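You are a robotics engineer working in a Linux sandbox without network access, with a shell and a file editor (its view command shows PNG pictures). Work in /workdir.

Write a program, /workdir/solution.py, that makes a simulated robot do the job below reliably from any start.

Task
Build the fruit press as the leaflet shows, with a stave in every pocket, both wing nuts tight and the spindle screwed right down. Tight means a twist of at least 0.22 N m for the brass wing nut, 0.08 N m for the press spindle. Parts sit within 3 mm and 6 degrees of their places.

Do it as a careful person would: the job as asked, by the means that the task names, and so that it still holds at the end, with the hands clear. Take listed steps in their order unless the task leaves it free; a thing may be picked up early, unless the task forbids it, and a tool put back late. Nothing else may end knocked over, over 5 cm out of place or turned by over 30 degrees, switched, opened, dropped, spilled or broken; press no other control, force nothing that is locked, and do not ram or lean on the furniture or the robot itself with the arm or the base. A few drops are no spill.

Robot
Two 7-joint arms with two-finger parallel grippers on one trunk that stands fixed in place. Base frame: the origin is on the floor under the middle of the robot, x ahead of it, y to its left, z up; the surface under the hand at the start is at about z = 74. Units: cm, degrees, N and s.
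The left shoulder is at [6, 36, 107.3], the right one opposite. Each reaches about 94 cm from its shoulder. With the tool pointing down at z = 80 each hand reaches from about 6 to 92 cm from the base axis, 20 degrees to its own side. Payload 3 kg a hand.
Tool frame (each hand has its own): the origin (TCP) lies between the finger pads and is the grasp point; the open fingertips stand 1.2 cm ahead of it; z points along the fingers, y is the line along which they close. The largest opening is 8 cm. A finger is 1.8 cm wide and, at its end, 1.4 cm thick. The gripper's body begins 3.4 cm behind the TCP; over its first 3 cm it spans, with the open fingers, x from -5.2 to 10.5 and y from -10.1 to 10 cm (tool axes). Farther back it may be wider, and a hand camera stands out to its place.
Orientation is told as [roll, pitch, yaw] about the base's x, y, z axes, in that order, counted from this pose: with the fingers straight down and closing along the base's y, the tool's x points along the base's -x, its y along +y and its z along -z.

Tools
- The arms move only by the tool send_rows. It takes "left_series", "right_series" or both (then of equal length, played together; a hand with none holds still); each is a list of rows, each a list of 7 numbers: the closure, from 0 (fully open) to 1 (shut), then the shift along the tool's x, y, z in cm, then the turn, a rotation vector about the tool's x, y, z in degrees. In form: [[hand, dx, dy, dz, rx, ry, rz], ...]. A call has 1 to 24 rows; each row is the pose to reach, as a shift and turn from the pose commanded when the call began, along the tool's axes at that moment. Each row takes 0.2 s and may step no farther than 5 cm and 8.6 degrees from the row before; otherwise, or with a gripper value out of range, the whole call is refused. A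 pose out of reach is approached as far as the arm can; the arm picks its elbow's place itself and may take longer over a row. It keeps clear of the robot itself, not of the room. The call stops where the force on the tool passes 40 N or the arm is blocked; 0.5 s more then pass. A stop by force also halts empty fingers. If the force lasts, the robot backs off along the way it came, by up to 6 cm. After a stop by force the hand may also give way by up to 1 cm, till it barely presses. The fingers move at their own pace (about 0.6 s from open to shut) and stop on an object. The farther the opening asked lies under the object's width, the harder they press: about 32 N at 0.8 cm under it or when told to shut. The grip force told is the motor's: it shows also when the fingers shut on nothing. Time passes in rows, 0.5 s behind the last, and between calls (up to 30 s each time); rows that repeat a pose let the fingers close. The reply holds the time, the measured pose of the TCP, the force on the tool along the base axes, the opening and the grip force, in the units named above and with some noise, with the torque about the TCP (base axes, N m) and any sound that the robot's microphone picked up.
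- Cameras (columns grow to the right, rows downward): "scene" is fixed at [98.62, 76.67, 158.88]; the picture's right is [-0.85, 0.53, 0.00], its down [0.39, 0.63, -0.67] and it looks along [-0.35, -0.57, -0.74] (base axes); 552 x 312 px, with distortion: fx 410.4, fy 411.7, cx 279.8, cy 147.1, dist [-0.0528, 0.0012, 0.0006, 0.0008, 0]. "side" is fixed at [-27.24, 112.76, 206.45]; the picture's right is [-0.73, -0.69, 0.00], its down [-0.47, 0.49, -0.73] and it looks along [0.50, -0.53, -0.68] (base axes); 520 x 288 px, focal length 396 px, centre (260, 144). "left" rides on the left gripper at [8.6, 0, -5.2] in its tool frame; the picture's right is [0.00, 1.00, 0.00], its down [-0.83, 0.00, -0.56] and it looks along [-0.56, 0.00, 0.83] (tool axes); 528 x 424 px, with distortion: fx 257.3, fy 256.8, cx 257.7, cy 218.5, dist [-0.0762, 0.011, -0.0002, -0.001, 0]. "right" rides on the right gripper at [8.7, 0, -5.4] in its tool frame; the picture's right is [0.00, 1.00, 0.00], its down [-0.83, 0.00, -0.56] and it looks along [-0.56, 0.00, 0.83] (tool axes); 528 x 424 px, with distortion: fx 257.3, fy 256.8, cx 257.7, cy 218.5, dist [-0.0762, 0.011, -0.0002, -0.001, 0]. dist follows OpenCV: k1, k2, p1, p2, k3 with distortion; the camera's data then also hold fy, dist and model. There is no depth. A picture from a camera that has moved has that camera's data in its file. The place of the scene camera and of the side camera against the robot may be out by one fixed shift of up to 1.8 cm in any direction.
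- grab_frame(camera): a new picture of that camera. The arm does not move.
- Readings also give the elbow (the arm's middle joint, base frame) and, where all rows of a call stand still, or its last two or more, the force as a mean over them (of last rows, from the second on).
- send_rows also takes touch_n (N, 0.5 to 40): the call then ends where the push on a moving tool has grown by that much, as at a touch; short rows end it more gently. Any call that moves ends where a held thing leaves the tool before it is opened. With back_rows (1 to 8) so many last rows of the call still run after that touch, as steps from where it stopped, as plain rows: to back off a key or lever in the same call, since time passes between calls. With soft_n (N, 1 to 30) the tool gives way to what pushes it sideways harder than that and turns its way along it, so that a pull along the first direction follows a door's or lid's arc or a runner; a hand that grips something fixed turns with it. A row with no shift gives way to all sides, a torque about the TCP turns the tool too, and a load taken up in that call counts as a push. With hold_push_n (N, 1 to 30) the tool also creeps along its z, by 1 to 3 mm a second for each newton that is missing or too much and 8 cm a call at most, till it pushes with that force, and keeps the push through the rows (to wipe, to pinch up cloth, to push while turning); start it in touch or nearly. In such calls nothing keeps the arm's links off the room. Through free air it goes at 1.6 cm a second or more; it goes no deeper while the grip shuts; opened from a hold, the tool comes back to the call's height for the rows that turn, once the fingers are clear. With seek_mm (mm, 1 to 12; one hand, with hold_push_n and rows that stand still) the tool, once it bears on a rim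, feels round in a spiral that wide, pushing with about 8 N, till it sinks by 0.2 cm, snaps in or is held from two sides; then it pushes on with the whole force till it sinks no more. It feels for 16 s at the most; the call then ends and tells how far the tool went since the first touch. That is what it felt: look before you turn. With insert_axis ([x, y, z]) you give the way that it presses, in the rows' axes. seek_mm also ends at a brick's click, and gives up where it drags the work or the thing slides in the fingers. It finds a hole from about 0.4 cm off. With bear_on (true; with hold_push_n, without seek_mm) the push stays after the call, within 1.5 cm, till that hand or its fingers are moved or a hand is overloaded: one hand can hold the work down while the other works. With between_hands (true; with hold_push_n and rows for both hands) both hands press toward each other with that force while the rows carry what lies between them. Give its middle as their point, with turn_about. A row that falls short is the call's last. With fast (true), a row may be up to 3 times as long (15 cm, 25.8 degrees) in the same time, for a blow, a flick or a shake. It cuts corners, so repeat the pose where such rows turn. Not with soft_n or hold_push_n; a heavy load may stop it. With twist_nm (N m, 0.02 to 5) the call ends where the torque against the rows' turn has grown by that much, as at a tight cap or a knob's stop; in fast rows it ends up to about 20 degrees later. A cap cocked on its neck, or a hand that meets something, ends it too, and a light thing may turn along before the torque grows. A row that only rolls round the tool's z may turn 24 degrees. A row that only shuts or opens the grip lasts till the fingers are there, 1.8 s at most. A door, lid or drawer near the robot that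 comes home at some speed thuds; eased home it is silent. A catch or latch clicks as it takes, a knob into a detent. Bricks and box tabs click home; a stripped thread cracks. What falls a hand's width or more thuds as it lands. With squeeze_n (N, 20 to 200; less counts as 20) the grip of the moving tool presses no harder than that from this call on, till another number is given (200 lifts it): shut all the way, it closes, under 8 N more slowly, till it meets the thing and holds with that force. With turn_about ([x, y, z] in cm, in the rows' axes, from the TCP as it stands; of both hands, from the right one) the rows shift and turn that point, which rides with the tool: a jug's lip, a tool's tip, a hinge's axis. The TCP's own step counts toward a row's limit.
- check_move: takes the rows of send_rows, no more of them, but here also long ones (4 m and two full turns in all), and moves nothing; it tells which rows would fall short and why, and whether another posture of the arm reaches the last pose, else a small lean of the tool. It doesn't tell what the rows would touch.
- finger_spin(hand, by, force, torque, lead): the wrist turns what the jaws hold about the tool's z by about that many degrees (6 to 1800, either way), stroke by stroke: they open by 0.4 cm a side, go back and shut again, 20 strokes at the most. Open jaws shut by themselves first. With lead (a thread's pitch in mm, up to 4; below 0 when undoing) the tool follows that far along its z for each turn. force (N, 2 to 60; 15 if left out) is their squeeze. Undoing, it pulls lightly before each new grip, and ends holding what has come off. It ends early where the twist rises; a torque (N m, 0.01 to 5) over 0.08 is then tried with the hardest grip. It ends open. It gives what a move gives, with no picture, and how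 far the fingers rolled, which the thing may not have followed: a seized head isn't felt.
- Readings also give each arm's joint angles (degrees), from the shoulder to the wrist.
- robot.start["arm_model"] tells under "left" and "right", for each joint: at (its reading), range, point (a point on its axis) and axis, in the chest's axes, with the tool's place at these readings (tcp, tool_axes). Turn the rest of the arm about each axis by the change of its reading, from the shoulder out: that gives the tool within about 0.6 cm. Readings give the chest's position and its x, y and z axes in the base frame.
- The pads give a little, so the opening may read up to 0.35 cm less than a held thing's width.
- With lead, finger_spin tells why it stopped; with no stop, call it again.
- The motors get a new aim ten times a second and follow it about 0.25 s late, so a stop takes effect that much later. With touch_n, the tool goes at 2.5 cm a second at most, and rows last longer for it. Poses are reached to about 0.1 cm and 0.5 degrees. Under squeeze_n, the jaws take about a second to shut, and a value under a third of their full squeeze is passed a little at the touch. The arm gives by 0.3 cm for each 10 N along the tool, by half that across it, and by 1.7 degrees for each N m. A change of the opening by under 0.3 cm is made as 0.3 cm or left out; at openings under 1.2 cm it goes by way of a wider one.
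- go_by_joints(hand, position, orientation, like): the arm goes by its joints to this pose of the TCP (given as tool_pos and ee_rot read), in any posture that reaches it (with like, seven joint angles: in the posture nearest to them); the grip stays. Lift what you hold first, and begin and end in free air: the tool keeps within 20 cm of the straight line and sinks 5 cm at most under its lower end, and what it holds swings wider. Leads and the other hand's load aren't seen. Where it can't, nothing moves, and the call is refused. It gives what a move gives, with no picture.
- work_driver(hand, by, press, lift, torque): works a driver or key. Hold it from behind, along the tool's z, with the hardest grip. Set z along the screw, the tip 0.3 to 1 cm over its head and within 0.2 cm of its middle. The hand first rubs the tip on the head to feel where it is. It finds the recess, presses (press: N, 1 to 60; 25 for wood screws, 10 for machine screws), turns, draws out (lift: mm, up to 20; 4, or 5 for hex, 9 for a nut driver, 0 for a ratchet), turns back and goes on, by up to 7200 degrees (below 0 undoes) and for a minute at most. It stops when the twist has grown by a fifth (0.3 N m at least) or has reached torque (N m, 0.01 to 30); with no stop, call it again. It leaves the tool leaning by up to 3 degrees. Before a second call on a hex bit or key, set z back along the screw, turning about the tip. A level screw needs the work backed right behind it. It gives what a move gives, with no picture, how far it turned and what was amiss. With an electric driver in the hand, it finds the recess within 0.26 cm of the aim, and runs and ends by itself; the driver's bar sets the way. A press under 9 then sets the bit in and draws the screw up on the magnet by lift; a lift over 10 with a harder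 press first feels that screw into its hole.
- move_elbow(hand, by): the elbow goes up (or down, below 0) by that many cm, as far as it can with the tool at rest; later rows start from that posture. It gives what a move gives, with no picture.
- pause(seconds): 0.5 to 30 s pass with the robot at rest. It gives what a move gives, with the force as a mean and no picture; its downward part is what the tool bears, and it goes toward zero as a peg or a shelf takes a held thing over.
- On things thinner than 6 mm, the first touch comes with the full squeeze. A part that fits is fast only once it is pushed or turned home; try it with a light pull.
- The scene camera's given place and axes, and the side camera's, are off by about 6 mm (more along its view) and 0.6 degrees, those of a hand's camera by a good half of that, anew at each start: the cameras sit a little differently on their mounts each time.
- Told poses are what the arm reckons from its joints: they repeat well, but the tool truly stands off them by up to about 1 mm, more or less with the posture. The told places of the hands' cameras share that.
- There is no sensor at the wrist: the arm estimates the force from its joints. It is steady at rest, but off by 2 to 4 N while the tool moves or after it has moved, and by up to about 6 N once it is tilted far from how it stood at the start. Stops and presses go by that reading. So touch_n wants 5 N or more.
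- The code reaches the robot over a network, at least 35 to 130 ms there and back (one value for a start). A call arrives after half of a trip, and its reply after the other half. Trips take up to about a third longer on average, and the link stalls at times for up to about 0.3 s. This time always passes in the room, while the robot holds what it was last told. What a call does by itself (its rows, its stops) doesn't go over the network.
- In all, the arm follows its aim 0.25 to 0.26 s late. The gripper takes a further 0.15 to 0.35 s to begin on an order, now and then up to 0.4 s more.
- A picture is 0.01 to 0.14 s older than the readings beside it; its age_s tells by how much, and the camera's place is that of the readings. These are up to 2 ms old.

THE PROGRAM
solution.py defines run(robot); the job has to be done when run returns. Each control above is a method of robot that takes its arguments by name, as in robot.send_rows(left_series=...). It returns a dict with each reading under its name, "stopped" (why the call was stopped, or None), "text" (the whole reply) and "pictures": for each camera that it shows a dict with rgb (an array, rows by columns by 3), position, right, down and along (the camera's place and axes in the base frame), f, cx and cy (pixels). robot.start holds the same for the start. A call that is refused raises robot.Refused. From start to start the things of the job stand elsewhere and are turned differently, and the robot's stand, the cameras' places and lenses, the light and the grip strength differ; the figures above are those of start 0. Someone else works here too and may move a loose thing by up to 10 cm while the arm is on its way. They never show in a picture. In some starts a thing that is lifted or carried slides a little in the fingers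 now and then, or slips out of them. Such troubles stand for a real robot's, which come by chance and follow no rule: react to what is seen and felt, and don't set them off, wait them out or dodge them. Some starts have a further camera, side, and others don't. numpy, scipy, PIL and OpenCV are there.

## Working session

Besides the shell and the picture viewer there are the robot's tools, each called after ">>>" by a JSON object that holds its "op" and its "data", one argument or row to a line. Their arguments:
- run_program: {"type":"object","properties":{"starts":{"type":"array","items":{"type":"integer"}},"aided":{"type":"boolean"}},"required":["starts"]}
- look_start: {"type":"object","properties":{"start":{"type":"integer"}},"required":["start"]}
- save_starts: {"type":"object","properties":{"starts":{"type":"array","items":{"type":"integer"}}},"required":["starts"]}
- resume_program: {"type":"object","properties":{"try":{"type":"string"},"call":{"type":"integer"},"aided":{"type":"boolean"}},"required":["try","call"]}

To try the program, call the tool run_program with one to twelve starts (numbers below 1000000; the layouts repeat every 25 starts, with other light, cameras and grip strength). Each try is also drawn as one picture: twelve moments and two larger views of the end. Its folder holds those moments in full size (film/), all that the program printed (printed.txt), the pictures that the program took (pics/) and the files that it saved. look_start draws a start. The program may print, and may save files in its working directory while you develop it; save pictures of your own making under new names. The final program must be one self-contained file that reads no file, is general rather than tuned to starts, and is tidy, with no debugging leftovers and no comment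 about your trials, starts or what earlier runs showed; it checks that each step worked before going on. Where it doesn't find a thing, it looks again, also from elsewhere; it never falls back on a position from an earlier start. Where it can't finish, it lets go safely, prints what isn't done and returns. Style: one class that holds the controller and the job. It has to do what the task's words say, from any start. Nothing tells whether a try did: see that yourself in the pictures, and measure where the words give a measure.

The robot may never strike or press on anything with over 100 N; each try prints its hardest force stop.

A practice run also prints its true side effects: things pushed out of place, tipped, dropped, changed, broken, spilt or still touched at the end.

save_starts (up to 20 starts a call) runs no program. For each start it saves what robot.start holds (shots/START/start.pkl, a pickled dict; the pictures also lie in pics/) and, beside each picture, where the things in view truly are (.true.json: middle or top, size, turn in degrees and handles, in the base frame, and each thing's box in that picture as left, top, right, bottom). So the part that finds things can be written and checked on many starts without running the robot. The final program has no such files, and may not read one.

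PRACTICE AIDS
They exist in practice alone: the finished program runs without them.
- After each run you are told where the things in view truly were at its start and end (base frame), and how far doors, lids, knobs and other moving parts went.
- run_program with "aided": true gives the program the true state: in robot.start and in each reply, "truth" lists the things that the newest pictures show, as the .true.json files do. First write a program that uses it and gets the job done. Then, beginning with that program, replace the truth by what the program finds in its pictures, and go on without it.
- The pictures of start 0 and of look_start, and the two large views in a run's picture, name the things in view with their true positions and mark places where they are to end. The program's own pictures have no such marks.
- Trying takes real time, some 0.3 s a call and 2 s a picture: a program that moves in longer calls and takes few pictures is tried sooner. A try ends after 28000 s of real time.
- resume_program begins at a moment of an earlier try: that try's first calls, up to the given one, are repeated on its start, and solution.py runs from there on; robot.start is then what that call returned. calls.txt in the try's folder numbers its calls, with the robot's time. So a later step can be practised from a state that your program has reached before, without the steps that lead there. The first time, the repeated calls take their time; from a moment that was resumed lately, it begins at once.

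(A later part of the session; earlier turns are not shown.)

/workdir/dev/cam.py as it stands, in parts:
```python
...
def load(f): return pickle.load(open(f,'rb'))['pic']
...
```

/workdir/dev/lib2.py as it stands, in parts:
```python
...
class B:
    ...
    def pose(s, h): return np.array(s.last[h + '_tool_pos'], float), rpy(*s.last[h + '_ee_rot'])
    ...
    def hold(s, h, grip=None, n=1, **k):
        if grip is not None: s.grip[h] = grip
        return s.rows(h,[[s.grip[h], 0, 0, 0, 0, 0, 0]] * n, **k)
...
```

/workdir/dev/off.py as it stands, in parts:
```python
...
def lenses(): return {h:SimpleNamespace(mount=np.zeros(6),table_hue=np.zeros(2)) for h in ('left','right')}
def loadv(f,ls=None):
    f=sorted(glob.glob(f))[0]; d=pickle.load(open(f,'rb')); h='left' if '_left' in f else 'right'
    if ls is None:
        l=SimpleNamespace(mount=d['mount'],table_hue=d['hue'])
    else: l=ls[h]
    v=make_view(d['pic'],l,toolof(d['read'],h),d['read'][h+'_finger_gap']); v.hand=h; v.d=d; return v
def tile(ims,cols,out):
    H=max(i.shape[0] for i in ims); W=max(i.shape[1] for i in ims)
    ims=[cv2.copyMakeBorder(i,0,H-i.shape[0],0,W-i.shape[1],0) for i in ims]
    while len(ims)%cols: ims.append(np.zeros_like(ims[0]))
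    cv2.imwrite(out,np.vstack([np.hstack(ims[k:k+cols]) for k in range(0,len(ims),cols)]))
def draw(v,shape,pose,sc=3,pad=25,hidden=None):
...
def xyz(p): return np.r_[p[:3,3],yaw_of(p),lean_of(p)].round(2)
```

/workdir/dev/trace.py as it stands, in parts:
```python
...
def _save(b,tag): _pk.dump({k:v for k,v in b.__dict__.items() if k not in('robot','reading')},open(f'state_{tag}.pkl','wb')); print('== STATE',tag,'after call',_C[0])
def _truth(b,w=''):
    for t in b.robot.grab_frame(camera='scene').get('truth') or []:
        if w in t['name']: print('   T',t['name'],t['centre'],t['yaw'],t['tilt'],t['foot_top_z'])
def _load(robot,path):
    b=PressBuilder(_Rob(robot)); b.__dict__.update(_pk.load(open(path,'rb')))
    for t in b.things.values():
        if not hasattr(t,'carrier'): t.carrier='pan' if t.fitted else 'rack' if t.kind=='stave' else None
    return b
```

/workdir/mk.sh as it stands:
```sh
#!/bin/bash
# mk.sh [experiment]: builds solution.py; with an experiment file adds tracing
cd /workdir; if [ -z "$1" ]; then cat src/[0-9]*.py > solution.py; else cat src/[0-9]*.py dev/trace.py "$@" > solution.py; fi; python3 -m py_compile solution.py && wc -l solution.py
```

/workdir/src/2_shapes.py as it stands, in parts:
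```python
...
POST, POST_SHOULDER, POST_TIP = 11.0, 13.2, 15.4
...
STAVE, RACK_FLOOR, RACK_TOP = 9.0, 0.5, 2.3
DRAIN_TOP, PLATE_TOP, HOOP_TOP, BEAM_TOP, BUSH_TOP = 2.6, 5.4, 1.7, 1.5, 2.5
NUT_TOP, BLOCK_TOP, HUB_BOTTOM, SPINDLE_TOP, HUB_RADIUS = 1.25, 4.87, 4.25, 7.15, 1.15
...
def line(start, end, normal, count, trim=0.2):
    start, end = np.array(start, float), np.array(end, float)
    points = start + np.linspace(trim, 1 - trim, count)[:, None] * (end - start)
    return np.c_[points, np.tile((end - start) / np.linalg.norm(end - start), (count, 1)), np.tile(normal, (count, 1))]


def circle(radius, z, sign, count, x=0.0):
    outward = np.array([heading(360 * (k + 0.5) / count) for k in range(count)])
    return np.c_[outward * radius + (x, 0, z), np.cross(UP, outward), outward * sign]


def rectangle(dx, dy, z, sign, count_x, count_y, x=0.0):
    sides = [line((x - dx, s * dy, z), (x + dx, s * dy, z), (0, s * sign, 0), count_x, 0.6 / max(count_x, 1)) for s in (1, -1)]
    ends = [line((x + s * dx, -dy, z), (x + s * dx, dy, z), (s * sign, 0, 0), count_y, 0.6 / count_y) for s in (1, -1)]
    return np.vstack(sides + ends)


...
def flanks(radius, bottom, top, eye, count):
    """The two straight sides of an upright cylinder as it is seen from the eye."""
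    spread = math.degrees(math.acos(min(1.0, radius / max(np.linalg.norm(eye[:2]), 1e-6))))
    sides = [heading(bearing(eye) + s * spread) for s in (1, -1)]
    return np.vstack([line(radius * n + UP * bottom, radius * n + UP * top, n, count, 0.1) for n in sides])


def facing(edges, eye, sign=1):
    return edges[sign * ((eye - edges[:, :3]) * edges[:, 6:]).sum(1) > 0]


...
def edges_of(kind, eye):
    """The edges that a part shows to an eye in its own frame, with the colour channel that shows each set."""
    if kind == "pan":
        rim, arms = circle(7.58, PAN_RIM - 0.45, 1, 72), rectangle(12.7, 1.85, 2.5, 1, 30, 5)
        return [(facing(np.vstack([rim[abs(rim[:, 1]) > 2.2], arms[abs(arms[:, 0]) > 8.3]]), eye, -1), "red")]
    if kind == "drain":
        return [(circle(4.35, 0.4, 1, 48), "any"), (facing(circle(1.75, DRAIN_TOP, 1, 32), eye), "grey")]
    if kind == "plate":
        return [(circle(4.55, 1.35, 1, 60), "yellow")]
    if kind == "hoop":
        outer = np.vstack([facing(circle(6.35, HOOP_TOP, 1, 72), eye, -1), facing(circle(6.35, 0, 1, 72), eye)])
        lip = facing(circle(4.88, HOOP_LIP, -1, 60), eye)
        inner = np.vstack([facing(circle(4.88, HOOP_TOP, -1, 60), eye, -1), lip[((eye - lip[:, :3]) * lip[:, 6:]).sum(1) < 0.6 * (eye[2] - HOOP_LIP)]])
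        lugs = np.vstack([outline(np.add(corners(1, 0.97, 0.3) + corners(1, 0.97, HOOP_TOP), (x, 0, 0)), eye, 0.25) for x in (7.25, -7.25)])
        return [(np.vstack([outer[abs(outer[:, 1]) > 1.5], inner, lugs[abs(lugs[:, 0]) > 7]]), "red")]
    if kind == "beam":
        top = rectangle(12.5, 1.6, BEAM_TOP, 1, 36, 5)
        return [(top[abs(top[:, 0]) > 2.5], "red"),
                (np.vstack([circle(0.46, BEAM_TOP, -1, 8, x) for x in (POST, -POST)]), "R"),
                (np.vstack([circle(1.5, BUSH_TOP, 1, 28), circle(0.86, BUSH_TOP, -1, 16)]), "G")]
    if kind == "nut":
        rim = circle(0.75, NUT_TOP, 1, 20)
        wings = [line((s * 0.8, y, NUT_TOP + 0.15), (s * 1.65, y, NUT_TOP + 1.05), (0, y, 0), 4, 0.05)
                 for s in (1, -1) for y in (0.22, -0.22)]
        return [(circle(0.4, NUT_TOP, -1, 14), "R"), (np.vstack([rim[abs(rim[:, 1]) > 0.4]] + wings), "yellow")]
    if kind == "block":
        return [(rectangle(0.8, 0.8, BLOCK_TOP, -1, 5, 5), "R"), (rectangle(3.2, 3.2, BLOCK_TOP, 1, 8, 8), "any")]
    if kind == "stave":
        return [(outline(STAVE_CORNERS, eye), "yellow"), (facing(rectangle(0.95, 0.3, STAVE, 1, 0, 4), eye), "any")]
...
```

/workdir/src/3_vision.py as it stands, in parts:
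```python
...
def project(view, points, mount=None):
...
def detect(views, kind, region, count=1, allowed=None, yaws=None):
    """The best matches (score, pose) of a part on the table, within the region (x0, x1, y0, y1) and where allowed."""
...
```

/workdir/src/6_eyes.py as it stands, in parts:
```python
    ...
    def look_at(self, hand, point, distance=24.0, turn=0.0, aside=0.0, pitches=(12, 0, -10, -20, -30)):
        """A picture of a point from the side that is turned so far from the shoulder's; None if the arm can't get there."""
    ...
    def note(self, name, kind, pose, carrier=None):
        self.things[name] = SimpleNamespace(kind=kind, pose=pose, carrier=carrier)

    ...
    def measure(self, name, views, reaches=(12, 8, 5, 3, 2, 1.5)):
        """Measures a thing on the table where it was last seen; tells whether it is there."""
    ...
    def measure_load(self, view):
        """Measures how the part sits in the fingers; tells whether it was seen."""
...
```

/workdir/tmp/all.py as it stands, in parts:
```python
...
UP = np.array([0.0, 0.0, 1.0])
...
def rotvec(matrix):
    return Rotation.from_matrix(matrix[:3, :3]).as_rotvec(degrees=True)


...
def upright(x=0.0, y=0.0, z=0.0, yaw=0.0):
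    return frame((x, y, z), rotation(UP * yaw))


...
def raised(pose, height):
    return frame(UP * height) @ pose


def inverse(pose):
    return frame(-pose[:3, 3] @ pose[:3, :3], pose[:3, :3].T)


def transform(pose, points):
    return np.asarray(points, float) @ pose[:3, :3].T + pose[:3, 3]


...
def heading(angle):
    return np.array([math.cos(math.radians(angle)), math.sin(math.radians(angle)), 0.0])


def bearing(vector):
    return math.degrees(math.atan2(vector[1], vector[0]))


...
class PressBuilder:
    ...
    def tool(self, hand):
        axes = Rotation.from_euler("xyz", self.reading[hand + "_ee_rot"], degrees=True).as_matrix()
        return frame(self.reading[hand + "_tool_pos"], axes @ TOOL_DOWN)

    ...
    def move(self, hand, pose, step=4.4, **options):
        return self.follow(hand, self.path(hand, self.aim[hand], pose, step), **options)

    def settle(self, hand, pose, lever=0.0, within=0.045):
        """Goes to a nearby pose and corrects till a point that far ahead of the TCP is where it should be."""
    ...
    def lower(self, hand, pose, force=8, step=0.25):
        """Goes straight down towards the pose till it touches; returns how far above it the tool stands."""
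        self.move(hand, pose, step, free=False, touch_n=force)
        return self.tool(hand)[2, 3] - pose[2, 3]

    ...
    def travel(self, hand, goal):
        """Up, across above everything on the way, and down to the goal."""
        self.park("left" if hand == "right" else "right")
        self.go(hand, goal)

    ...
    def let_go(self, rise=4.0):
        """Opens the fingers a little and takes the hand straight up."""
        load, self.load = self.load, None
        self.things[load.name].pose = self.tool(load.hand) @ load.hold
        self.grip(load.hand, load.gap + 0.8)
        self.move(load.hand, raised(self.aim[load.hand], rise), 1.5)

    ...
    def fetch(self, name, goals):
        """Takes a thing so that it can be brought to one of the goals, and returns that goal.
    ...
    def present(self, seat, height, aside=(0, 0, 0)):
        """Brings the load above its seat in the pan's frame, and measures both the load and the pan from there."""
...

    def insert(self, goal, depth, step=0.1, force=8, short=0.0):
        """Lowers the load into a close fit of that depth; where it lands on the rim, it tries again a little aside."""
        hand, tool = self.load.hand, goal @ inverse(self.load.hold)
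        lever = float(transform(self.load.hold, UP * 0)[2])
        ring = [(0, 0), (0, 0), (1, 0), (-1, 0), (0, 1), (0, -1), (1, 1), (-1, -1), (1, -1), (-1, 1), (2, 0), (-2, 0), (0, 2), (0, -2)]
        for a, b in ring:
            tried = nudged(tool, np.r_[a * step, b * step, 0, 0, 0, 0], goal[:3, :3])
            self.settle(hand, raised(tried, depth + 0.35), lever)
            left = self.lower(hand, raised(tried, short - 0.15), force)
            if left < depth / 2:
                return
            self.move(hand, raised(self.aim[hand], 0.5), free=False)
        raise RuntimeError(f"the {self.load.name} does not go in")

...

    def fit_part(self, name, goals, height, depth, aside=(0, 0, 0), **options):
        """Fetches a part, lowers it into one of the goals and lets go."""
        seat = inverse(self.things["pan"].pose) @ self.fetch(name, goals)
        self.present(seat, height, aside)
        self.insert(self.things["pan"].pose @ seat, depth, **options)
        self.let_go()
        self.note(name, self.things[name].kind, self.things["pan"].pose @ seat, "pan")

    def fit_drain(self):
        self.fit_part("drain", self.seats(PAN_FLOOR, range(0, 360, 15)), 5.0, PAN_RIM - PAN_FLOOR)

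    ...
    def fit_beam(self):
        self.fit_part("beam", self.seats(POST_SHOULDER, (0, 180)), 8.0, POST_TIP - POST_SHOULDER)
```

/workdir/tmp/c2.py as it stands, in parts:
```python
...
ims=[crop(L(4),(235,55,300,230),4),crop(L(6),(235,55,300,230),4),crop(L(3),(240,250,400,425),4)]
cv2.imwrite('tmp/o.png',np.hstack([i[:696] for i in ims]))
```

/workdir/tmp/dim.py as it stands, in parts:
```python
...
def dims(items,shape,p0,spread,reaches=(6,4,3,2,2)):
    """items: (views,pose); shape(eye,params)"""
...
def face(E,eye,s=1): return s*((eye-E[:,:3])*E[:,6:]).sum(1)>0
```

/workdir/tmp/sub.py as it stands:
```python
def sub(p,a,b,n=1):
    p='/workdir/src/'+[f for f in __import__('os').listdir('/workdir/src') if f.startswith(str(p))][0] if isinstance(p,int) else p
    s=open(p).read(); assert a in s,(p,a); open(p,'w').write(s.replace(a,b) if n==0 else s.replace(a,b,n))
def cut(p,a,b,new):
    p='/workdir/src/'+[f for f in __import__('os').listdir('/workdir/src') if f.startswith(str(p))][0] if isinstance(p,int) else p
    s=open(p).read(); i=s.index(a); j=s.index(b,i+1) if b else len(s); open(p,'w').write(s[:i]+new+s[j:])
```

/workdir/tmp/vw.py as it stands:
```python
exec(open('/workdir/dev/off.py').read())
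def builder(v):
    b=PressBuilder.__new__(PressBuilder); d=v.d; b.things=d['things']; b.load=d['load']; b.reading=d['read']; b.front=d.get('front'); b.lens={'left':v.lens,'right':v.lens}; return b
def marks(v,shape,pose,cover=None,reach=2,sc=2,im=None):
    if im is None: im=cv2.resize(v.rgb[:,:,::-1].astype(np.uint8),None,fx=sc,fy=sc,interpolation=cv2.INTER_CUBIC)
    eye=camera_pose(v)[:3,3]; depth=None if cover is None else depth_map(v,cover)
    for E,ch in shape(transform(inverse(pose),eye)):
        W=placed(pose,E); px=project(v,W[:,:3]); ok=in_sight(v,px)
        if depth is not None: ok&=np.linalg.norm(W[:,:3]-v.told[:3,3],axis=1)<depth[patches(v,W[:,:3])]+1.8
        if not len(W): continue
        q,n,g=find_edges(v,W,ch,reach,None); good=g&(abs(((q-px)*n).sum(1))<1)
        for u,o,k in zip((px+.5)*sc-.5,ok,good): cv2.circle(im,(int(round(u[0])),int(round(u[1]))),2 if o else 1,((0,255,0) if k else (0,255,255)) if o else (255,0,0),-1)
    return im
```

>>> {"op": "resume_program", "data": {
  "try": "012_start0",
  "call": 293,
  "aided": true
}}

```text
start 0: the program crashed; ended at 510 s after 71 calls; force stops 0; side effects: press yoke is still touched; picture: runs/016_start0/film.png
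truly, at the start (base frame, cm): press pan middle [67.7, 14.7, 81.7], turned -173.0 degrees; drain plate middle [89.2, 35.8, 75.3], turned 173.0 degrees; beech stave middle [49.4, 49.0, 79.0], turned -86.0 degrees; beech stave middle [49.7, 43.6, 79.0], turned -86.0 degrees; beech stave middle [50.1, 38.2, 79.0], turned -86.0 degrees; beech stave middle [50.5, 32.8, 79.0], turned -86.0 degrees; beech stave middle [54.4, 49.3, 79.0], turned -86.0 degrees; beech stave middle [54.7, 43.9, 79.0], turned -86.0 degrees; beech stave middle [55.1, 38.6, 79.0], turned -86.0 degrees; beech stave middle [55.5, 33.2, 79.0], turned -86.0 degrees; beech stave middle [59.3, 49.7, 79.0], turned -86.0 degrees; beech stave middle [59.7, 44.3, 79.0], turned -86.0 degrees; beech stave middle [60.1, 38.9, 79.0], turned -86.0 degrees; beech stave middle [60.5, 33.5, 79.0], turned -86.0 degrees; red hoop middle [72.5, -11.6, 74.8], turned -95.0 degrees; pressure plate middle [71.2, 47.6, 76.7], turned -87.0 degrees
truly, at the end (base frame, cm): press pan middle [58.4, 9.3, 81.7], turned 163.0 degrees; drain plate middle [58.1, 8.1, 78.3], turned -40.0 degrees; beech stave middle [53.5, 10.9, 81.5], turned -122.0 degrees; beech stave middle [55.5, 12.8, 81.5], turned -152.0 degrees; beech stave middle [58.2, 13.3, 81.5], turned -3.0 degrees; beech stave middle [60.8, 12.6, 81.5], turned -33.0 degrees; beech stave middle [62.7, 10.5, 81.5], turned -62.0 degrees; beech stave middle [63.3, 7.9, 81.5], turned -92.0 degrees; beech stave middle [60.5, 3.5, 81.5], turned -152.0 degrees; beech stave middle [57.8, 2.9, 81.5], turned -2.0 degrees; beech stave middle [55.2, 3.7, 81.5], turned -32.0 degrees; beech stave middle [53.3, 5.6, 81.5], turned -62.0 degrees; beech stave middle [52.8, 8.3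, 81.5], turned -92.0 degrees; red hoop middle [58.0, 8.2, 85.4], turned -17.0 degrees; pressure plate middle [58.1, 8.0, 82.3], turned -134.0 degrees; press crossbar middle [57.8, 8.1, 96.4], turned 162.0 degrees
.1    0.22] F[0.1, -1.6, 0.5] M[0.24, 0.22, -0.02] gap 4.8
  took plate cost 1.8 at [70.91 47.64 74.    0.    0.  ] c340 t469.8 l [ 70.92  47.66  81.38 -30.1    0.14] F[-0.1, -0.7, -1.3] M[0.0, 0.19, -0.06] gap 2.33
     v9 fit share 0.74 moved [-0.13  0.58 -0.34] [-8.04 -1.65 -0.06] 
     v9 fit share 0.74 moved [-0.13  0.58 -0.34] [-8.08 -1.66 -0.06] 
    hold [-0.12 -0.01  5.2 ] [  2.49  -8.03 -30.01]
     v9 fit share 0.74 moved [0.03 0.03 0.  ] [ 0.    0.   -0.05] 
    pan True [ 57.95   8.11  74.   -17.3    0.  ]
    lower left 0.13 err [ 0.01 -0.01] [-0.13  0.09  0.06] c348 t484.4 l [ 58.09   7.49  84.74 -77.33   8.2 ] F[-0.9, 0.2, 3.6] M[-0.14, 0.13, 0.11] gap 2.33
   T drain plate [58.1, 8.1, 78.3] -40.0 0 [77.0, 79.6]
   T pressure plate [58.1, 8.0, 82.3] -134.0 0 [79.6, 85.0]
== STATE plate after call 351
     v10 fit share 0.96 moved [0.08 0.1  0.  ] [ 0.    0.   -0.24] 
    lower left -0.02 err [-0.03  0.08] [0.   0.   0.24] c357 t498.8 r [ 83.3  -39.07  75.68   4.     0.  ] F[-0.5, 0.1, 0.4] M[-0.08, 0.13, 0.37] gap 5.4
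  took beam cost 0.7 at [ 83.33 -39.15  74.     3.76   0.  ] c360 t502.5 r [ 83.27 -39.11  78.23   3.7    0.1 ] F[1.0, -1.4, -3.8] M[0.32, 0.32, 0.09] gap 3.19
     v11 fit share 0.88 moved [-0.24  0.02 -0.09] [-0.1   0.11 -0.16] 
     v11 fit share 0.88 moved [-0.24  0.02 -0.09] [-0.1   0.12 -0.16] 
    hold [-0.27  0.06  1.79] [-0.13 -0.08  0.09]
     v11 fit share 0.00 moved [0. 0. 0.] [0. 0. 0.] 
     v11 fit share 0.00 moved [0. 0. 0.] [0. 0. 0.] 
     v11 fit share 0.00 moved [0. 0. 0.] [0. 0. 0.] 
    pan False [ 57.95   8.11  74.   -17.3    0.  ]
Traceback (most recent call last):
  File "solution.py", line 1157, in run
    b.fit_beam(); _save(b,'beam'); b.look_at('right',m,25,0,0); print('end')
    ~~~~~~~~~~^^
  File "solution.py", line 1099, in fit_beam
    self.fit_part("beam", self.seats(POST_SHOULDER, (0, 180)), 8.0, POST_TIP - POST_SHOULDER)
    ~~~~~~~~~~~~~^^^^^^^^^^^^^^^^^^^^^^^^^^^^^^^^^^^^^^^^^^^^^^^^^^^^^^^^^^^^^^^^^^^^^^^^^^^^
  File "solution.py", line 1080, in fit_part
    self.present(seat, height, aside)
    ~~~~~~~~~~~~^^^^^^^^^^^^^^^^^^^^^
  File "solution.py", line 996, in present
    raise RuntimeError("the pan is not where it was seen")
RuntimeError: the pan is not where it was seen
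```

```bash
cd /workdir && cut -c1-170 runs/016_start0/printed.txt | sed -n 5,24p; python3 - <<'E'
exec(open('/workdir/tmp/vw.py').read())
ims=[]
for n in (7,8,9,11):
    v=loadv(f'runs/016_start0/v{n:03d}*'); b=builder(v)
    if n==7: im=marks(v,lambda e:edges_of('hoop',e),b.things['hoop'].pose)
    elif n==8: im=marks(v,lambda e:edges_of('plate',e),upright(71.2,47.6,74))
    else: im=marks(v,lambda e:edges_of(b.things[b.load.name].kind,e),v.tool@b.load.hold)
    ims.append(cv2.resize(im[::-1,::-1],None,fx=.65,fy=.65,interpolation=cv2.INTER_AREA))
tile(ims,2,'tmp/o.png')
E
```

```text
   T red hoop [72.5, -11.6, 77.3] -95.0 0 [76.5, 78.2]
     v3 fit share 0.97 moved [-0.05 -0.12 -0.13] [ 0.05 -0.01 -0.06] 
     v3 fit share 0.97 moved [-0.05 -0.12 -0.13] [ 0.05 -0.   -0.06] 
    hold [ 7.45 -0.01  1.62] [ 0.11  0.05 -0.05]
     v3 fit share 0.85 moved [0.01 0.01 0.  ] [0.   0.   0.37] 
    pan True [ 57.92   8.08  74.   -17.25   0.  ]
   T red hoop [59.8, 13.6, 92.5] -18.0 0 [91.6, 93.4]
   T red hoop [58.0, 8.2, 87.5] -17.0 0 [86.6, 88.4]
    lower left 0.88 err [0.04 0.01] [0.27 0.03 0.  ] c319 t445.6 l [  55.75    0.98   86.1  -107.3     0.2 ] F[1.2, -0.7, 1.5] M[0.02, 0.24, 0.15] gap 1.97 stop
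   T red hoop [58.0, 8.2, 85.5] -17.0 0 [84.6, 86.3]
   T red hoop [58.0, 8.2, 85.4] -17.0 0 [84.6, 86.3]
== STATE hoop after call 327
     v8 fit share 0.60 moved [-0.09  0.14  0.  ] [0. 0. 0.] 
    lower left 0.01 err [ 0.04 -0.06] [ 0.19  0.12 -0.1 ] c336 t465.9 l [ 70.95  47.58  78.91 -30.1    0.22] F[0.1, -1.6, 0.5] M[0.24, 0.22, -0.02] gap 4.8
  took plate cost 1.8 at [70.91 47.64 74.    0.    0.  ] c340 t469.8 l [ 70.92  47.66  81.38 -30.1    0.14] F[-0.1, -0.7, -1.3] M[0.0, 0.19, -0.06] gap 2.33
     v9 fit share 0.74 moved [-0.13  0.58 -0.34] [-8.04 -1.65 -0.06] 
     v9 fit share 0.74 moved [-0.13  0.58 -0.34] [-8.08 -1.66 -0.06] 
    hold [-0.12 -0.01  5.2 ] [  2.49  -8.03 -30.01]
     v9 fit share 0.74 moved [0.03 0.03 0.  ] [ 0.    0.   -0.05] 
    pan True [ 57.95   8.11  74.   -17.3    0.  ]
```

View /workdir/tmp/o.png

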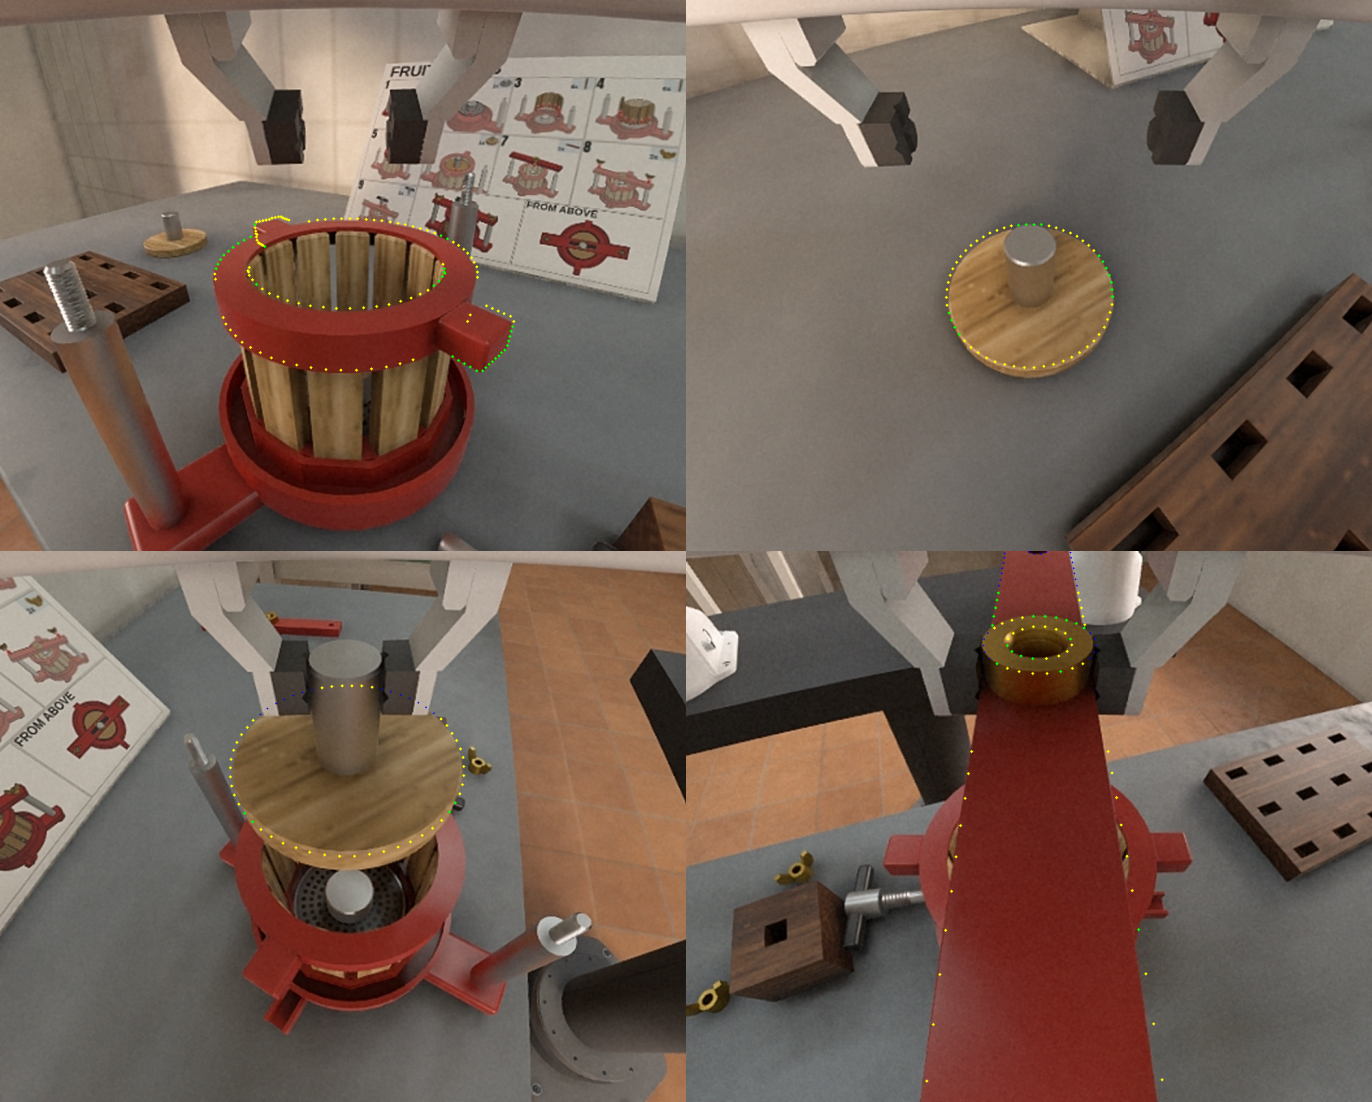

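```bash
cd /workdir && cat > tmp/c4.py <<'E'
exec(open('/workdir/tmp/dim.py').read())
T=lambda E:np.ones(len(E),bool)
a=loadv('runs/016_start0/v008*'); b=loadv('runs/016_start0/v009*')
items=[([a],upright(70.95,47.6,74)),([b],b.tool@b.d['load'].hold)]
def shape(eye,p):
    r,top,rb,zb,bot=p
    A=circle(r,top,1,60); B=circle(r,bot,1,60); C=circle(rb,zb,1,24); F=flanks(rb,top+.3,3.3,eye,5)
    far=face(A,eye,-1)&(abs(np.cross(A[:,:2],eye[:2]/np.linalg.norm(eye[:2])))>2.2)
    return [(A,'yellow',far),(B,'yellow',face(B,eye)),(C,'any',T(C)),(F,'any',T(F))]
p,P=dims(items,shape,[4.55,1.2,1.2,5.4,0.0],(0.2,0.2,0.03,0,0,0),(10,7,4,3,2))
for it,q in zip(items,P): print(xyz(q),xyz(it[1]))
ls=lenses(); ls['right'].mount=loadv('runs/016_start0/v010*').lens.mount
a=loadv('runs/016_start0/v010*'); b=loadv('runs/016_start0/v011*')
vs=[loadv(f'runs/009_start0/v0{k}*',ls) for k in (18,19,20,21)]
items=[([a],upright(83.33,-39.15,74,3.76)),([b],b.tool@b.d['load'].hold)]+[([v],upright(83.33,-39.15,74,3.76)) for v in vs]
def shape(eye,p):
    L,W,top,rh,xh,ro,ri,zb=p
    R=rectangle(L,W,top,1,36,5); Q=rectangle(L,W,0,1,36,5); H=np.vstack([circle(rh,top,-1,8,x) for x in (xh,-xh)]); O=circle(ro,zb,1,28); I=circle(ri,zb,-1,16); F=flanks(ro,top+.2,zb-.1,eye,2)
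    return [(R,'red',face(R,eye,-1)&(abs(R[:,0])>3.5)),(Q,'red',face(Q,eye)&(abs(Q[:,0])>2)),(H,'R',T(H)),(O,'G',face(O,eye,-1)),(O,'any',face(O,eye)),(I,'any',face(I,eye,-1)),(I,'any',face(I,eye))]
p,P=dims(items,shape,[12.5,1.6,1.5,.46,11,1.5,.86,2.5],(0.2,0.2,0.03,0,0,0.5),(5,4,3,2))
for it,q in zip(items,P): print(xyz(q),xyz(it[1]))
print(inverse(b.tool)@P[1],b.d['load'].hold)
ims=[draw(v,lambda e:[(E[k],c) for E,c,k in shape(e,p)],q,2)[::-1,::-1] for ((v,),_),q in zip(items[:2],P[:2])]
tile(ims,2,'tmp/o.png')
E
python3 -W ignore tmp/c4.py
```

```text
 set 0 n 50 inl 50 med 0.16
 set 1 n 40 inl 40 med 0.12
 set 2 n 38 inl 32 med 0.24
 set 3 n 18 inl 12 med 0.3
params [4.505 1.267 1.191 5.242 0.117]
[71.02 47.62 74.    0.    0.  ] [70.95 47.6  74.    0.    0.  ]
[ 58.03   8.01  91.72 -46.8    0.41] [ 58.03   8.06  91.72 -46.8    0.41]
 set 0 n 238 inl 232 med 0.13
 set 1 n 95 inl 95 med 0.09
 set 2 n 72 inl 72 med 0.11
 set 3 n 88 inl 88 med 0.07
 set 4 n 71 inl 71 med 0.09
 set 5 n 48 inl 47 med 0.12
 set 6 n 48 inl 39 med 0.27
params [12.621  1.596  1.367  0.461 11.027  1.506  0.879  2.383]
[ 83.42 -39.15  74.02   3.78   0.  ] [ 83.33 -39.15  74.     3.76   0.  ]
[  57.74    8.16   95.23 -197.69    0.2 ] [  57.96    8.15   95.18 -197.54    0.2 ]
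[ 83.44 -39.11  74.     3.81   0.  ] [ 83.33 -39.15  74.     3.76   0.  ]
[ 83.43 -39.17  74.     3.82   0.  ] [ 83.33 -39.15  74.     3.76   0.  ]
[ 83.4  -39.11  73.99   3.86   0.  ] [ 83.33 -39.15  74.     3.76   0.  ]
[ 83.37 -39.18  73.99   3.88   0.  ] [ 83.33 -39.15  74.     3.76   0.  ]
[[-1.    -0.002  0.    -0.237]
 [-0.002  1.    -0.     0.057]
 [ 0.    -0.    -1.     1.658]
 [ 0.     0.     0.     1.   ]] [[-1.     0.001  0.    -0.031]
 [ 0.001  1.     0.     0.   ]
 [ 0.     0.    -1.     1.71 ]
 [ 0.     0.     0.     1.   ]]
```

```bash
cd /workdir && python3 - <<'E'
exec(open('/workdir/tmp/sub.py').read())
sub(2,'2.6, 5.4, 1.7, 1.5, 2.5','2.6, 5.35, 1.7, 1.4, 2.4')
cut(2,'''    if kind == "plate":
        return [(circle''','    if kind == "hoop":','''    if kind == "plate":
        far = facing(circle(4.52, 1.28, 1, 60), eye, -1)
        far = far[abs(far[:, :3] @ heading(bearing(eye) + 90)) > 2.2]
        return [(np.vstack([far, facing(circle(4.52, 0.08, 1, 60), eye)]), "yellow"), (circle(1.18, PLATE_TOP - 0.05, 1, 20), "any")]
''')
cut(2,'''    if kind == "beam":
        top''','    if kind == "nut":','''    if kind == "beam":
        far, near = facing(rectangle(12.6, 1.6, BEAM_TOP, 1, 36, 5), eye, -1), facing(rectangle(12.6, 1.6, 0, 1, 36, 5), eye)
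        return [(np.vstack([far[abs(far[:, 0]) > 3], near]), "red"),
                (np.vstack([circle(0.46, BEAM_TOP, -1, 8, x) for x in (POST, -POST)]), "R"),
                (np.vstack([circle(1.5, BUSH_TOP, 1, 28), circle(0.88, BUSH_TOP, -1, 16)]), "any")]
''')
cut(7,'    def insert(self',None,'''    def insert(self, goal, depth, force):
        """Lowers the load into a close fit of that depth; tells whether it went in, and draws it back if not."""
        hand, tool = self.load.hand, goal @ inverse(self.load.hold)
        self.travel(hand, raised(tool, depth + 2.0))
        self.settle(hand, raised(tool, depth + 0.3), self.load.hold[2, 3])
        left = self.lower(hand, raised(tool, -0.3), force)
        if left > min(0.6, depth / 2):
            self.move(hand, raised(self.aim[hand], max(0.0, depth - left) + 1.0), 0.5, free=False)
        return left <= min(0.6, depth / 2)

''')
cut(8,'    def fit_part','    def fit_drain','''    def fit_part(self, name, goals, height, depth, aside=(0, 0, 0), force=8):
        """Fetches a part, lowers it into one of the goals and lets go; where it lands on a rim, it tries a little aside."""
        seat = inverse(self.things["pan"].pose) @ self.fetch(name, goals)
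        for x, y in ((0, 0), (0, 0), (1, 0), (-1, 0), (0, 1), (0, -1), (1, 1), (-1, -1), (1, -1), (-1, 1), (2, 0), (-2, 0)):
            self.present(seat, height, aside)
            if self.insert(self.things["pan"].pose @ seat @ upright(0.12 * x, 0.12 * y), depth, force):
                self.let_go()
                return self.note(name, self.things[name].kind, self.things["pan"].pose @ seat, "pan")
        raise RuntimeError(f"the {name} does not go in")

''')
sub(8,'8.0, POST_TIP - POST_SHOULDER)','6.0, POST_TIP - POST_SHOULDER, (0, -8, 0), 12)')
exec(open('/workdir/tmp/vw.py').read())
_f=fit
def fit(*a,**k):
    r=_f(*a,**k); print('  share %.2f'%r[1],end=''); return r
for f in ['016_start0/v009','016_start0/v011']:
    v=loadv('runs/'+f+'*'); b=builder(v); h0=b.load.hold.copy(); print(b.measure_load(v),h0[:3,3],b.load.hold[:3,3],rotvec(b.load.hold@inverse(h0)))
for f,n in [('016_start0/v008','plate'),('016_start0/v010','beam')]:
    v=loadv('runs/'+f+'*'); b=builder(v); print(b.measure(n,[v]),xyz(b.things[n].pose))
E
cat > dev/x2.py <<'E'
def run(robot):
    b=_load(robot,'/workdir/runs/016_start0/state_plate.pkl'); _C[0]=351
    m=transform(b.things['pan'].pose,UP*12)
    b.fit_beam(); _truth(b,'cross'); _save(b,'beam'); b.look_at('right',m,25,0,0); 
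    p=transform(b.things['pan'].pose,(-11,0,15)); b.look_at('right',p,12,0,0); b.look_at('right',p,12,60,0,(-30,-20,-10))
    for n in ('first nut','second nut'):
        p=b.things[n].pose[:3,3]; b.look_at('right',p,16,0,0);  b.look_at('right',p,16,90,0)
    print('end')
E
./mk.sh dev/x2.py
```

```text
  share 1.00  share 1.00True [-0.02  0.    4.92] [-0.087 -0.012  4.977] [ 0.408  1.311 -0.008]
  share 0.95  share 0.95True [-0.031  0.     1.71 ] [-0.267  0.061  1.69 ] [-0.108 -0.097  0.156]
  share 0.90True [71.03 47.61 74.    0.    0.  ]
  share 0.99True [ 83.42 -39.15  74.     3.77   0.  ]
1153 solution.py
```

>>> {"op": "resume_program", "data": {
  "try": "016_start0",
  "call": 351,
  "aided": true
}}

```text
start 0: the program ran to its end; ended at 552 s after 41 calls; force stops 0; side effects: none; picture: runs/017_start0/film.png
truly, at the start (base frame, cm): press pan middle [67.7, 14.7, 81.7], turned -173.0 degrees; drain plate middle [89.2, 35.8, 75.3], turned 173.0 degrees; beech stave middle [49.4, 49.0, 79.0], turned -86.0 degrees; beech stave middle [49.7, 43.6, 79.0], turned -86.0 degrees; beech stave middle [50.1, 38.2, 79.0], turned -86.0 degrees; beech stave middle [50.5, 32.8, 79.0], turned -86.0 degrees; beech stave middle [54.4, 49.3, 79.0], turned -86.0 degrees; beech stave middle [54.7, 43.9, 79.0], turned -86.0 degrees; beech stave middle [55.1, 38.6, 79.0], turned -86.0 degrees; beech stave middle [55.5, 33.2, 79.0], turned -86.0 degrees; beech stave middle [59.3, 49.7, 79.0], turned -86.0 degrees; beech stave middle [59.7, 44.3, 79.0], turned -86.0 degrees; beech stave middle [60.1, 38.9, 79.0], turned -86.0 degrees; beech stave middle [60.5, 33.5, 79.0], turned -86.0 degrees; red hoop middle [72.5, -11.6, 74.8], turned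 -95.0 degrees; pressure plate middle [71.2, 47.6, 76.7], turned -87.0 degrees
truly, at the end (base frame, cm): press pan middle [58.4, 9.3, 81.7], turned 163.0 degrees; drain plate middle [58.1, 8.1, 78.3], turned -40.0 degrees; beech stave middle [53.5, 10.9, 81.5], turned -122.0 degrees; beech stave middle [55.5, 12.8, 81.5], turned -152.0 degrees; beech stave middle [58.2, 13.3, 81.5], turned -3.0 degrees; beech stave middle [60.8, 12.6, 81.5], turned -33.0 degrees; beech stave middle [62.7, 10.5, 81.5], turned -62.0 degrees; beech stave middle [63.3, 7.9, 81.5], turned -92.0 degrees; beech stave middle [62.4, 5.3, 81.5], turned -122.0 degrees; beech stave middle [60.5, 3.5, 81.5], turned -152.0 degrees; beech stave middle [57.8, 2.9, 81.5], turned -2.0 degrees; beech stave middle [55.2, 3.7, 81.5], turned -32.0 degrees; beech stave middle [53.3, 5.6, 81.5], turned -62.0 degrees; beech stave middle [52.8, 8.3, 81.5], turned -92.0 degrees; red hoop middle [58.0, 8.2, 85.4], turned -17.0 degrees; pressure plate middle [58.1, 8.0, 82.3], turned -134.0 degrees
     v1 fit share 0.98 moved [0.18 0.13 0.  ] [ 0.    0.   -0.21] 
    lower left 0.03 err [-0.02  0.05] [ 0.01 -0.1   0.11] c357 t498.8 r [ 83.41 -39.07  75.73   3.9    0.1 ] F[0.0, 1.2, 1.2] M[-0.18, 0.16, 0.33] gap 5.4
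  took beam cost 0.7 at [ 83.43 -39.12  74.     3.79   0.  ] c360 t502.5 r [ 83.46 -39.1   78.15   3.9    0.  ] F[1.5, -1.3, -4.3] M[0.28, 0.35, 0.1] gap 3.19
     v2 fit share 0.98 moved [-0.17  0.02 -0.03] [-0.06  0.3   0.  ] 
     v2 fit share 0.98 moved [-0.17  0.02 -0.03] [-0.06  0.3   0.  ] 
    hold [-0.19  0.03  1.75] [-0.15 -0.17  0.11]
     v2 fit share 0.92 moved [ 0.   -0.03  0.  ] [ 0.    0.   -0.21] 
    pan True [ 57.96   8.08  74.   -17.52   0.  ]
    lower left 0.26 err [0.04 0.06] [-0.12  0.11 -0.1 ] c367 t515.8 r [  58.18    8.11   88.92 -197.5     0.1 ] F[-2.9, -0.9, 3.1] M[0.14, 0.17, 0.19] gap 3.19
   T press crossbar [58.1, 8.1, 88.4] 163.0 0 [87.2, 89.6]
== STATE beam after call 370
end
```

```bash
cd /workdir; python3 - <<'E'
exec(open('/workdir/tmp/sub.py').read())
sub(7,"left = self.lower(hand, raised(tool, -0.3), force)","left = self.lower(hand, raised(tool, -0.3), force) - 0.3")
exec(open('/workdir/tmp/vw.py').read())
ims=[]
for n in (4,5,6,7,8,9):
    v=loadv(f'runs/017_start0/v{n:03d}*'); b=builder(v)
    if n<6: c=transform(b.things['pan'].pose,(-11,0,14.5)); r=55
    else: c=b.things['first nut' if n<8 else 'second nut'].pose[:3,3]+UP; r=42
    u,w=project(v,c).astype(int); ims.append(cv2.resize(v.rgb[max(0,w-r):w+r,u-r:u+r,::-1].astype(np.uint8)[::-1,::-1],(400,400),interpolation=cv2.INTER_CUBIC))
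tile(ims,3,'tmp/o.png')
E
```

```text
(no output)
```

View /workdir/tmp/o.png

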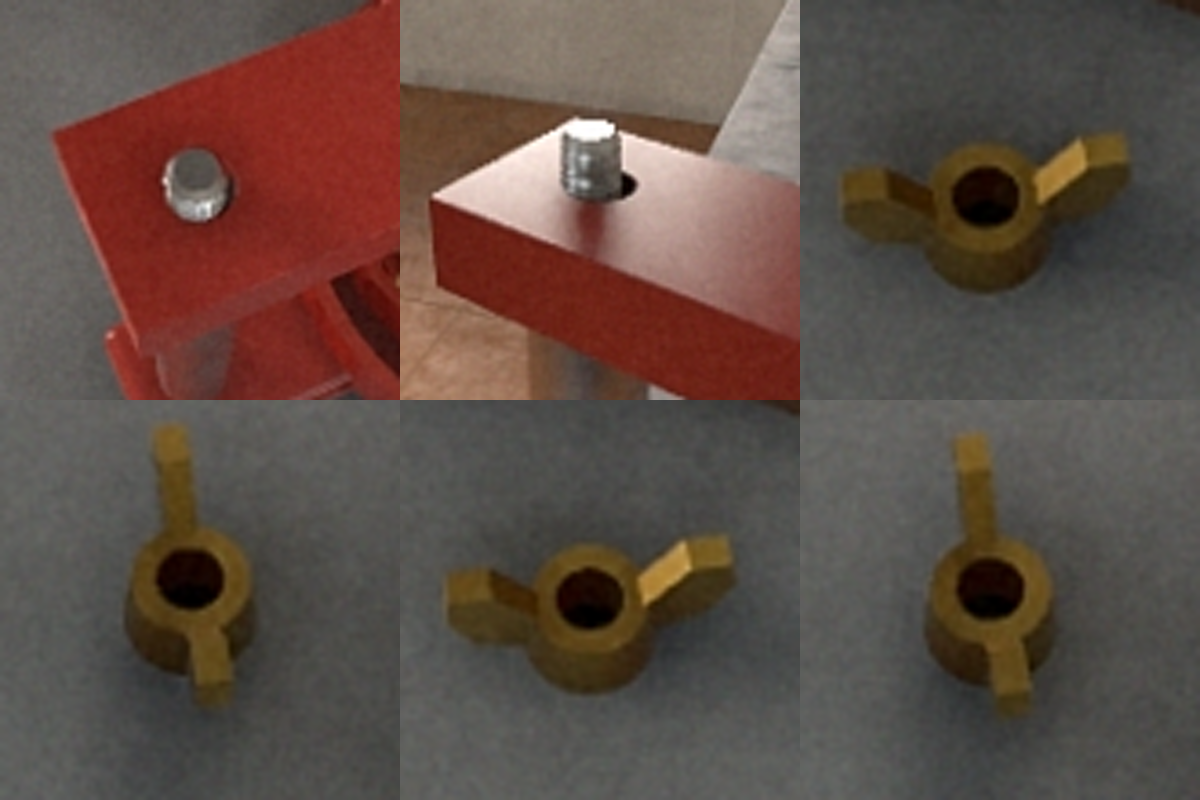

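```bash
cd /workdir && cat > tmp/c4.py <<'E'
exec(open('/workdir/tmp/dim.py').read())
T=lambda E:np.ones(len(E),bool)
V=[loadv(f'runs/017_start0/v00{n}*') for n in (6,7,8,9)]
for v in V: v.lens.table_hue=v.d['hue']
items=[]
for vs,c in ((V[:2],(57.25,-18.25)),(V[2:],(47.7,-11.9))):
    sc,p=detect(vs,'nut',(c[0]-2,c[0]+2,c[1]-2,c[1]+2))[0]; print(sc,xyz(p)); items.append((vs,p))
def shape(eye,p):
    rb,rt,top,rh,w,x1,x2,zt,z2,x3,z3=p
    B=circle(rb,0,1,24); A=circle(rt,top,1,24); H=circle(rh,top,-1,14)
    def L(a,b,n,c): return np.vstack([line((s*a[0],t*w,a[1]),(s*b[0],t*w,b[1]),(s*n[0],t*n[1],n[2]),c) for s in (1,-1) for t in (1,-1)])
    out=[(B,'yellow',face(B,eye)&(abs(B[:,1])>.45)),(A,'yellow',face(A,eye,-1)&(abs(A[:,1])>.35)),(H,'R',T(H))]
    def sil(a,b,n,c):
        E=np.vstack([line((s*a[0],t*w,a[1]),(s*b[0],t*w,b[1]),(s*n[0],t,n[1]),c) for s in (1,-1) for t in (1,-1)])
        f1=(eye[1]-E[:,1])*E[:,7]>0; f2=(eye[0]-E[:,0])*E[:,6]+(eye[2]-E[:,2])*E[:,8]>0
        return (E,'yellow',f1!=f2)
    out+=[sil((.8,1.35),(x1,zt),(-.8,.6),3),sil((x1,zt),(x2,zt),(0,1),2),sil((x2,zt),(x2,z2),(1,0),2),sil((x2,z2),(x3,z3),(.7,-.7),3)]
    E=np.vstack([line((s*x2,-w,zt),(s*x2,w,zt),(s,0,0),2) for s in (1,-1)]); out.append((E,'yellow',face(E,eye,-1)))
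    return out
p,P=dims(items,shape,[.88,.7,1.25,.4,.18,1.3,1.72,2.05,1.4,1.1,.7],(0.3,0.3,0,0,0,8),(7,5,3,2,2))
for it,q in zip(items,P): print(xyz(q),xyz(it[1]))
ims=[draw(v,lambda e:[(E[k],c) for E,c,k in shape(e,p)],q,6)[::-1,::-1] for (vs,_),q in zip(items,P) for v in vs]
tile(ims,4,'tmp/o.png')
E
python3 -W ignore tmp/c4.py
```

```text
0.8745903968811035 [  57.    -18.25   74.   -247.5     0.  ]
0.7222245335578918 [  47.7   -12.15   74.   -232.5     0.  ]
 set 0 n 29 inl 29 med 0.23
 set 1 n 35 inl 35 med 0.19
 set 2 n 56 inl 56 med 0.12
 set 3 n 22 inl 22 med 0.09
 set 4 n 14 inl 14 med 0.12
 set 5 n 14 inl 11 med 0.3
 set 6 n 21 inl 21 med 0.23
 set 7 n 8 inl 8 med 0.4
params [0.872 0.742 1.115 0.423 0.19  1.213 1.703 2.036 1.111 1.45  0.553]
[  57.23  -18.28   74.   -245.8     0.  ] [  57.    -18.25   74.   -247.5     0.  ]
[  47.6   -11.88   74.   -231.08    0.  ] [  47.7   -12.15   74.   -232.5     0.  ]
```

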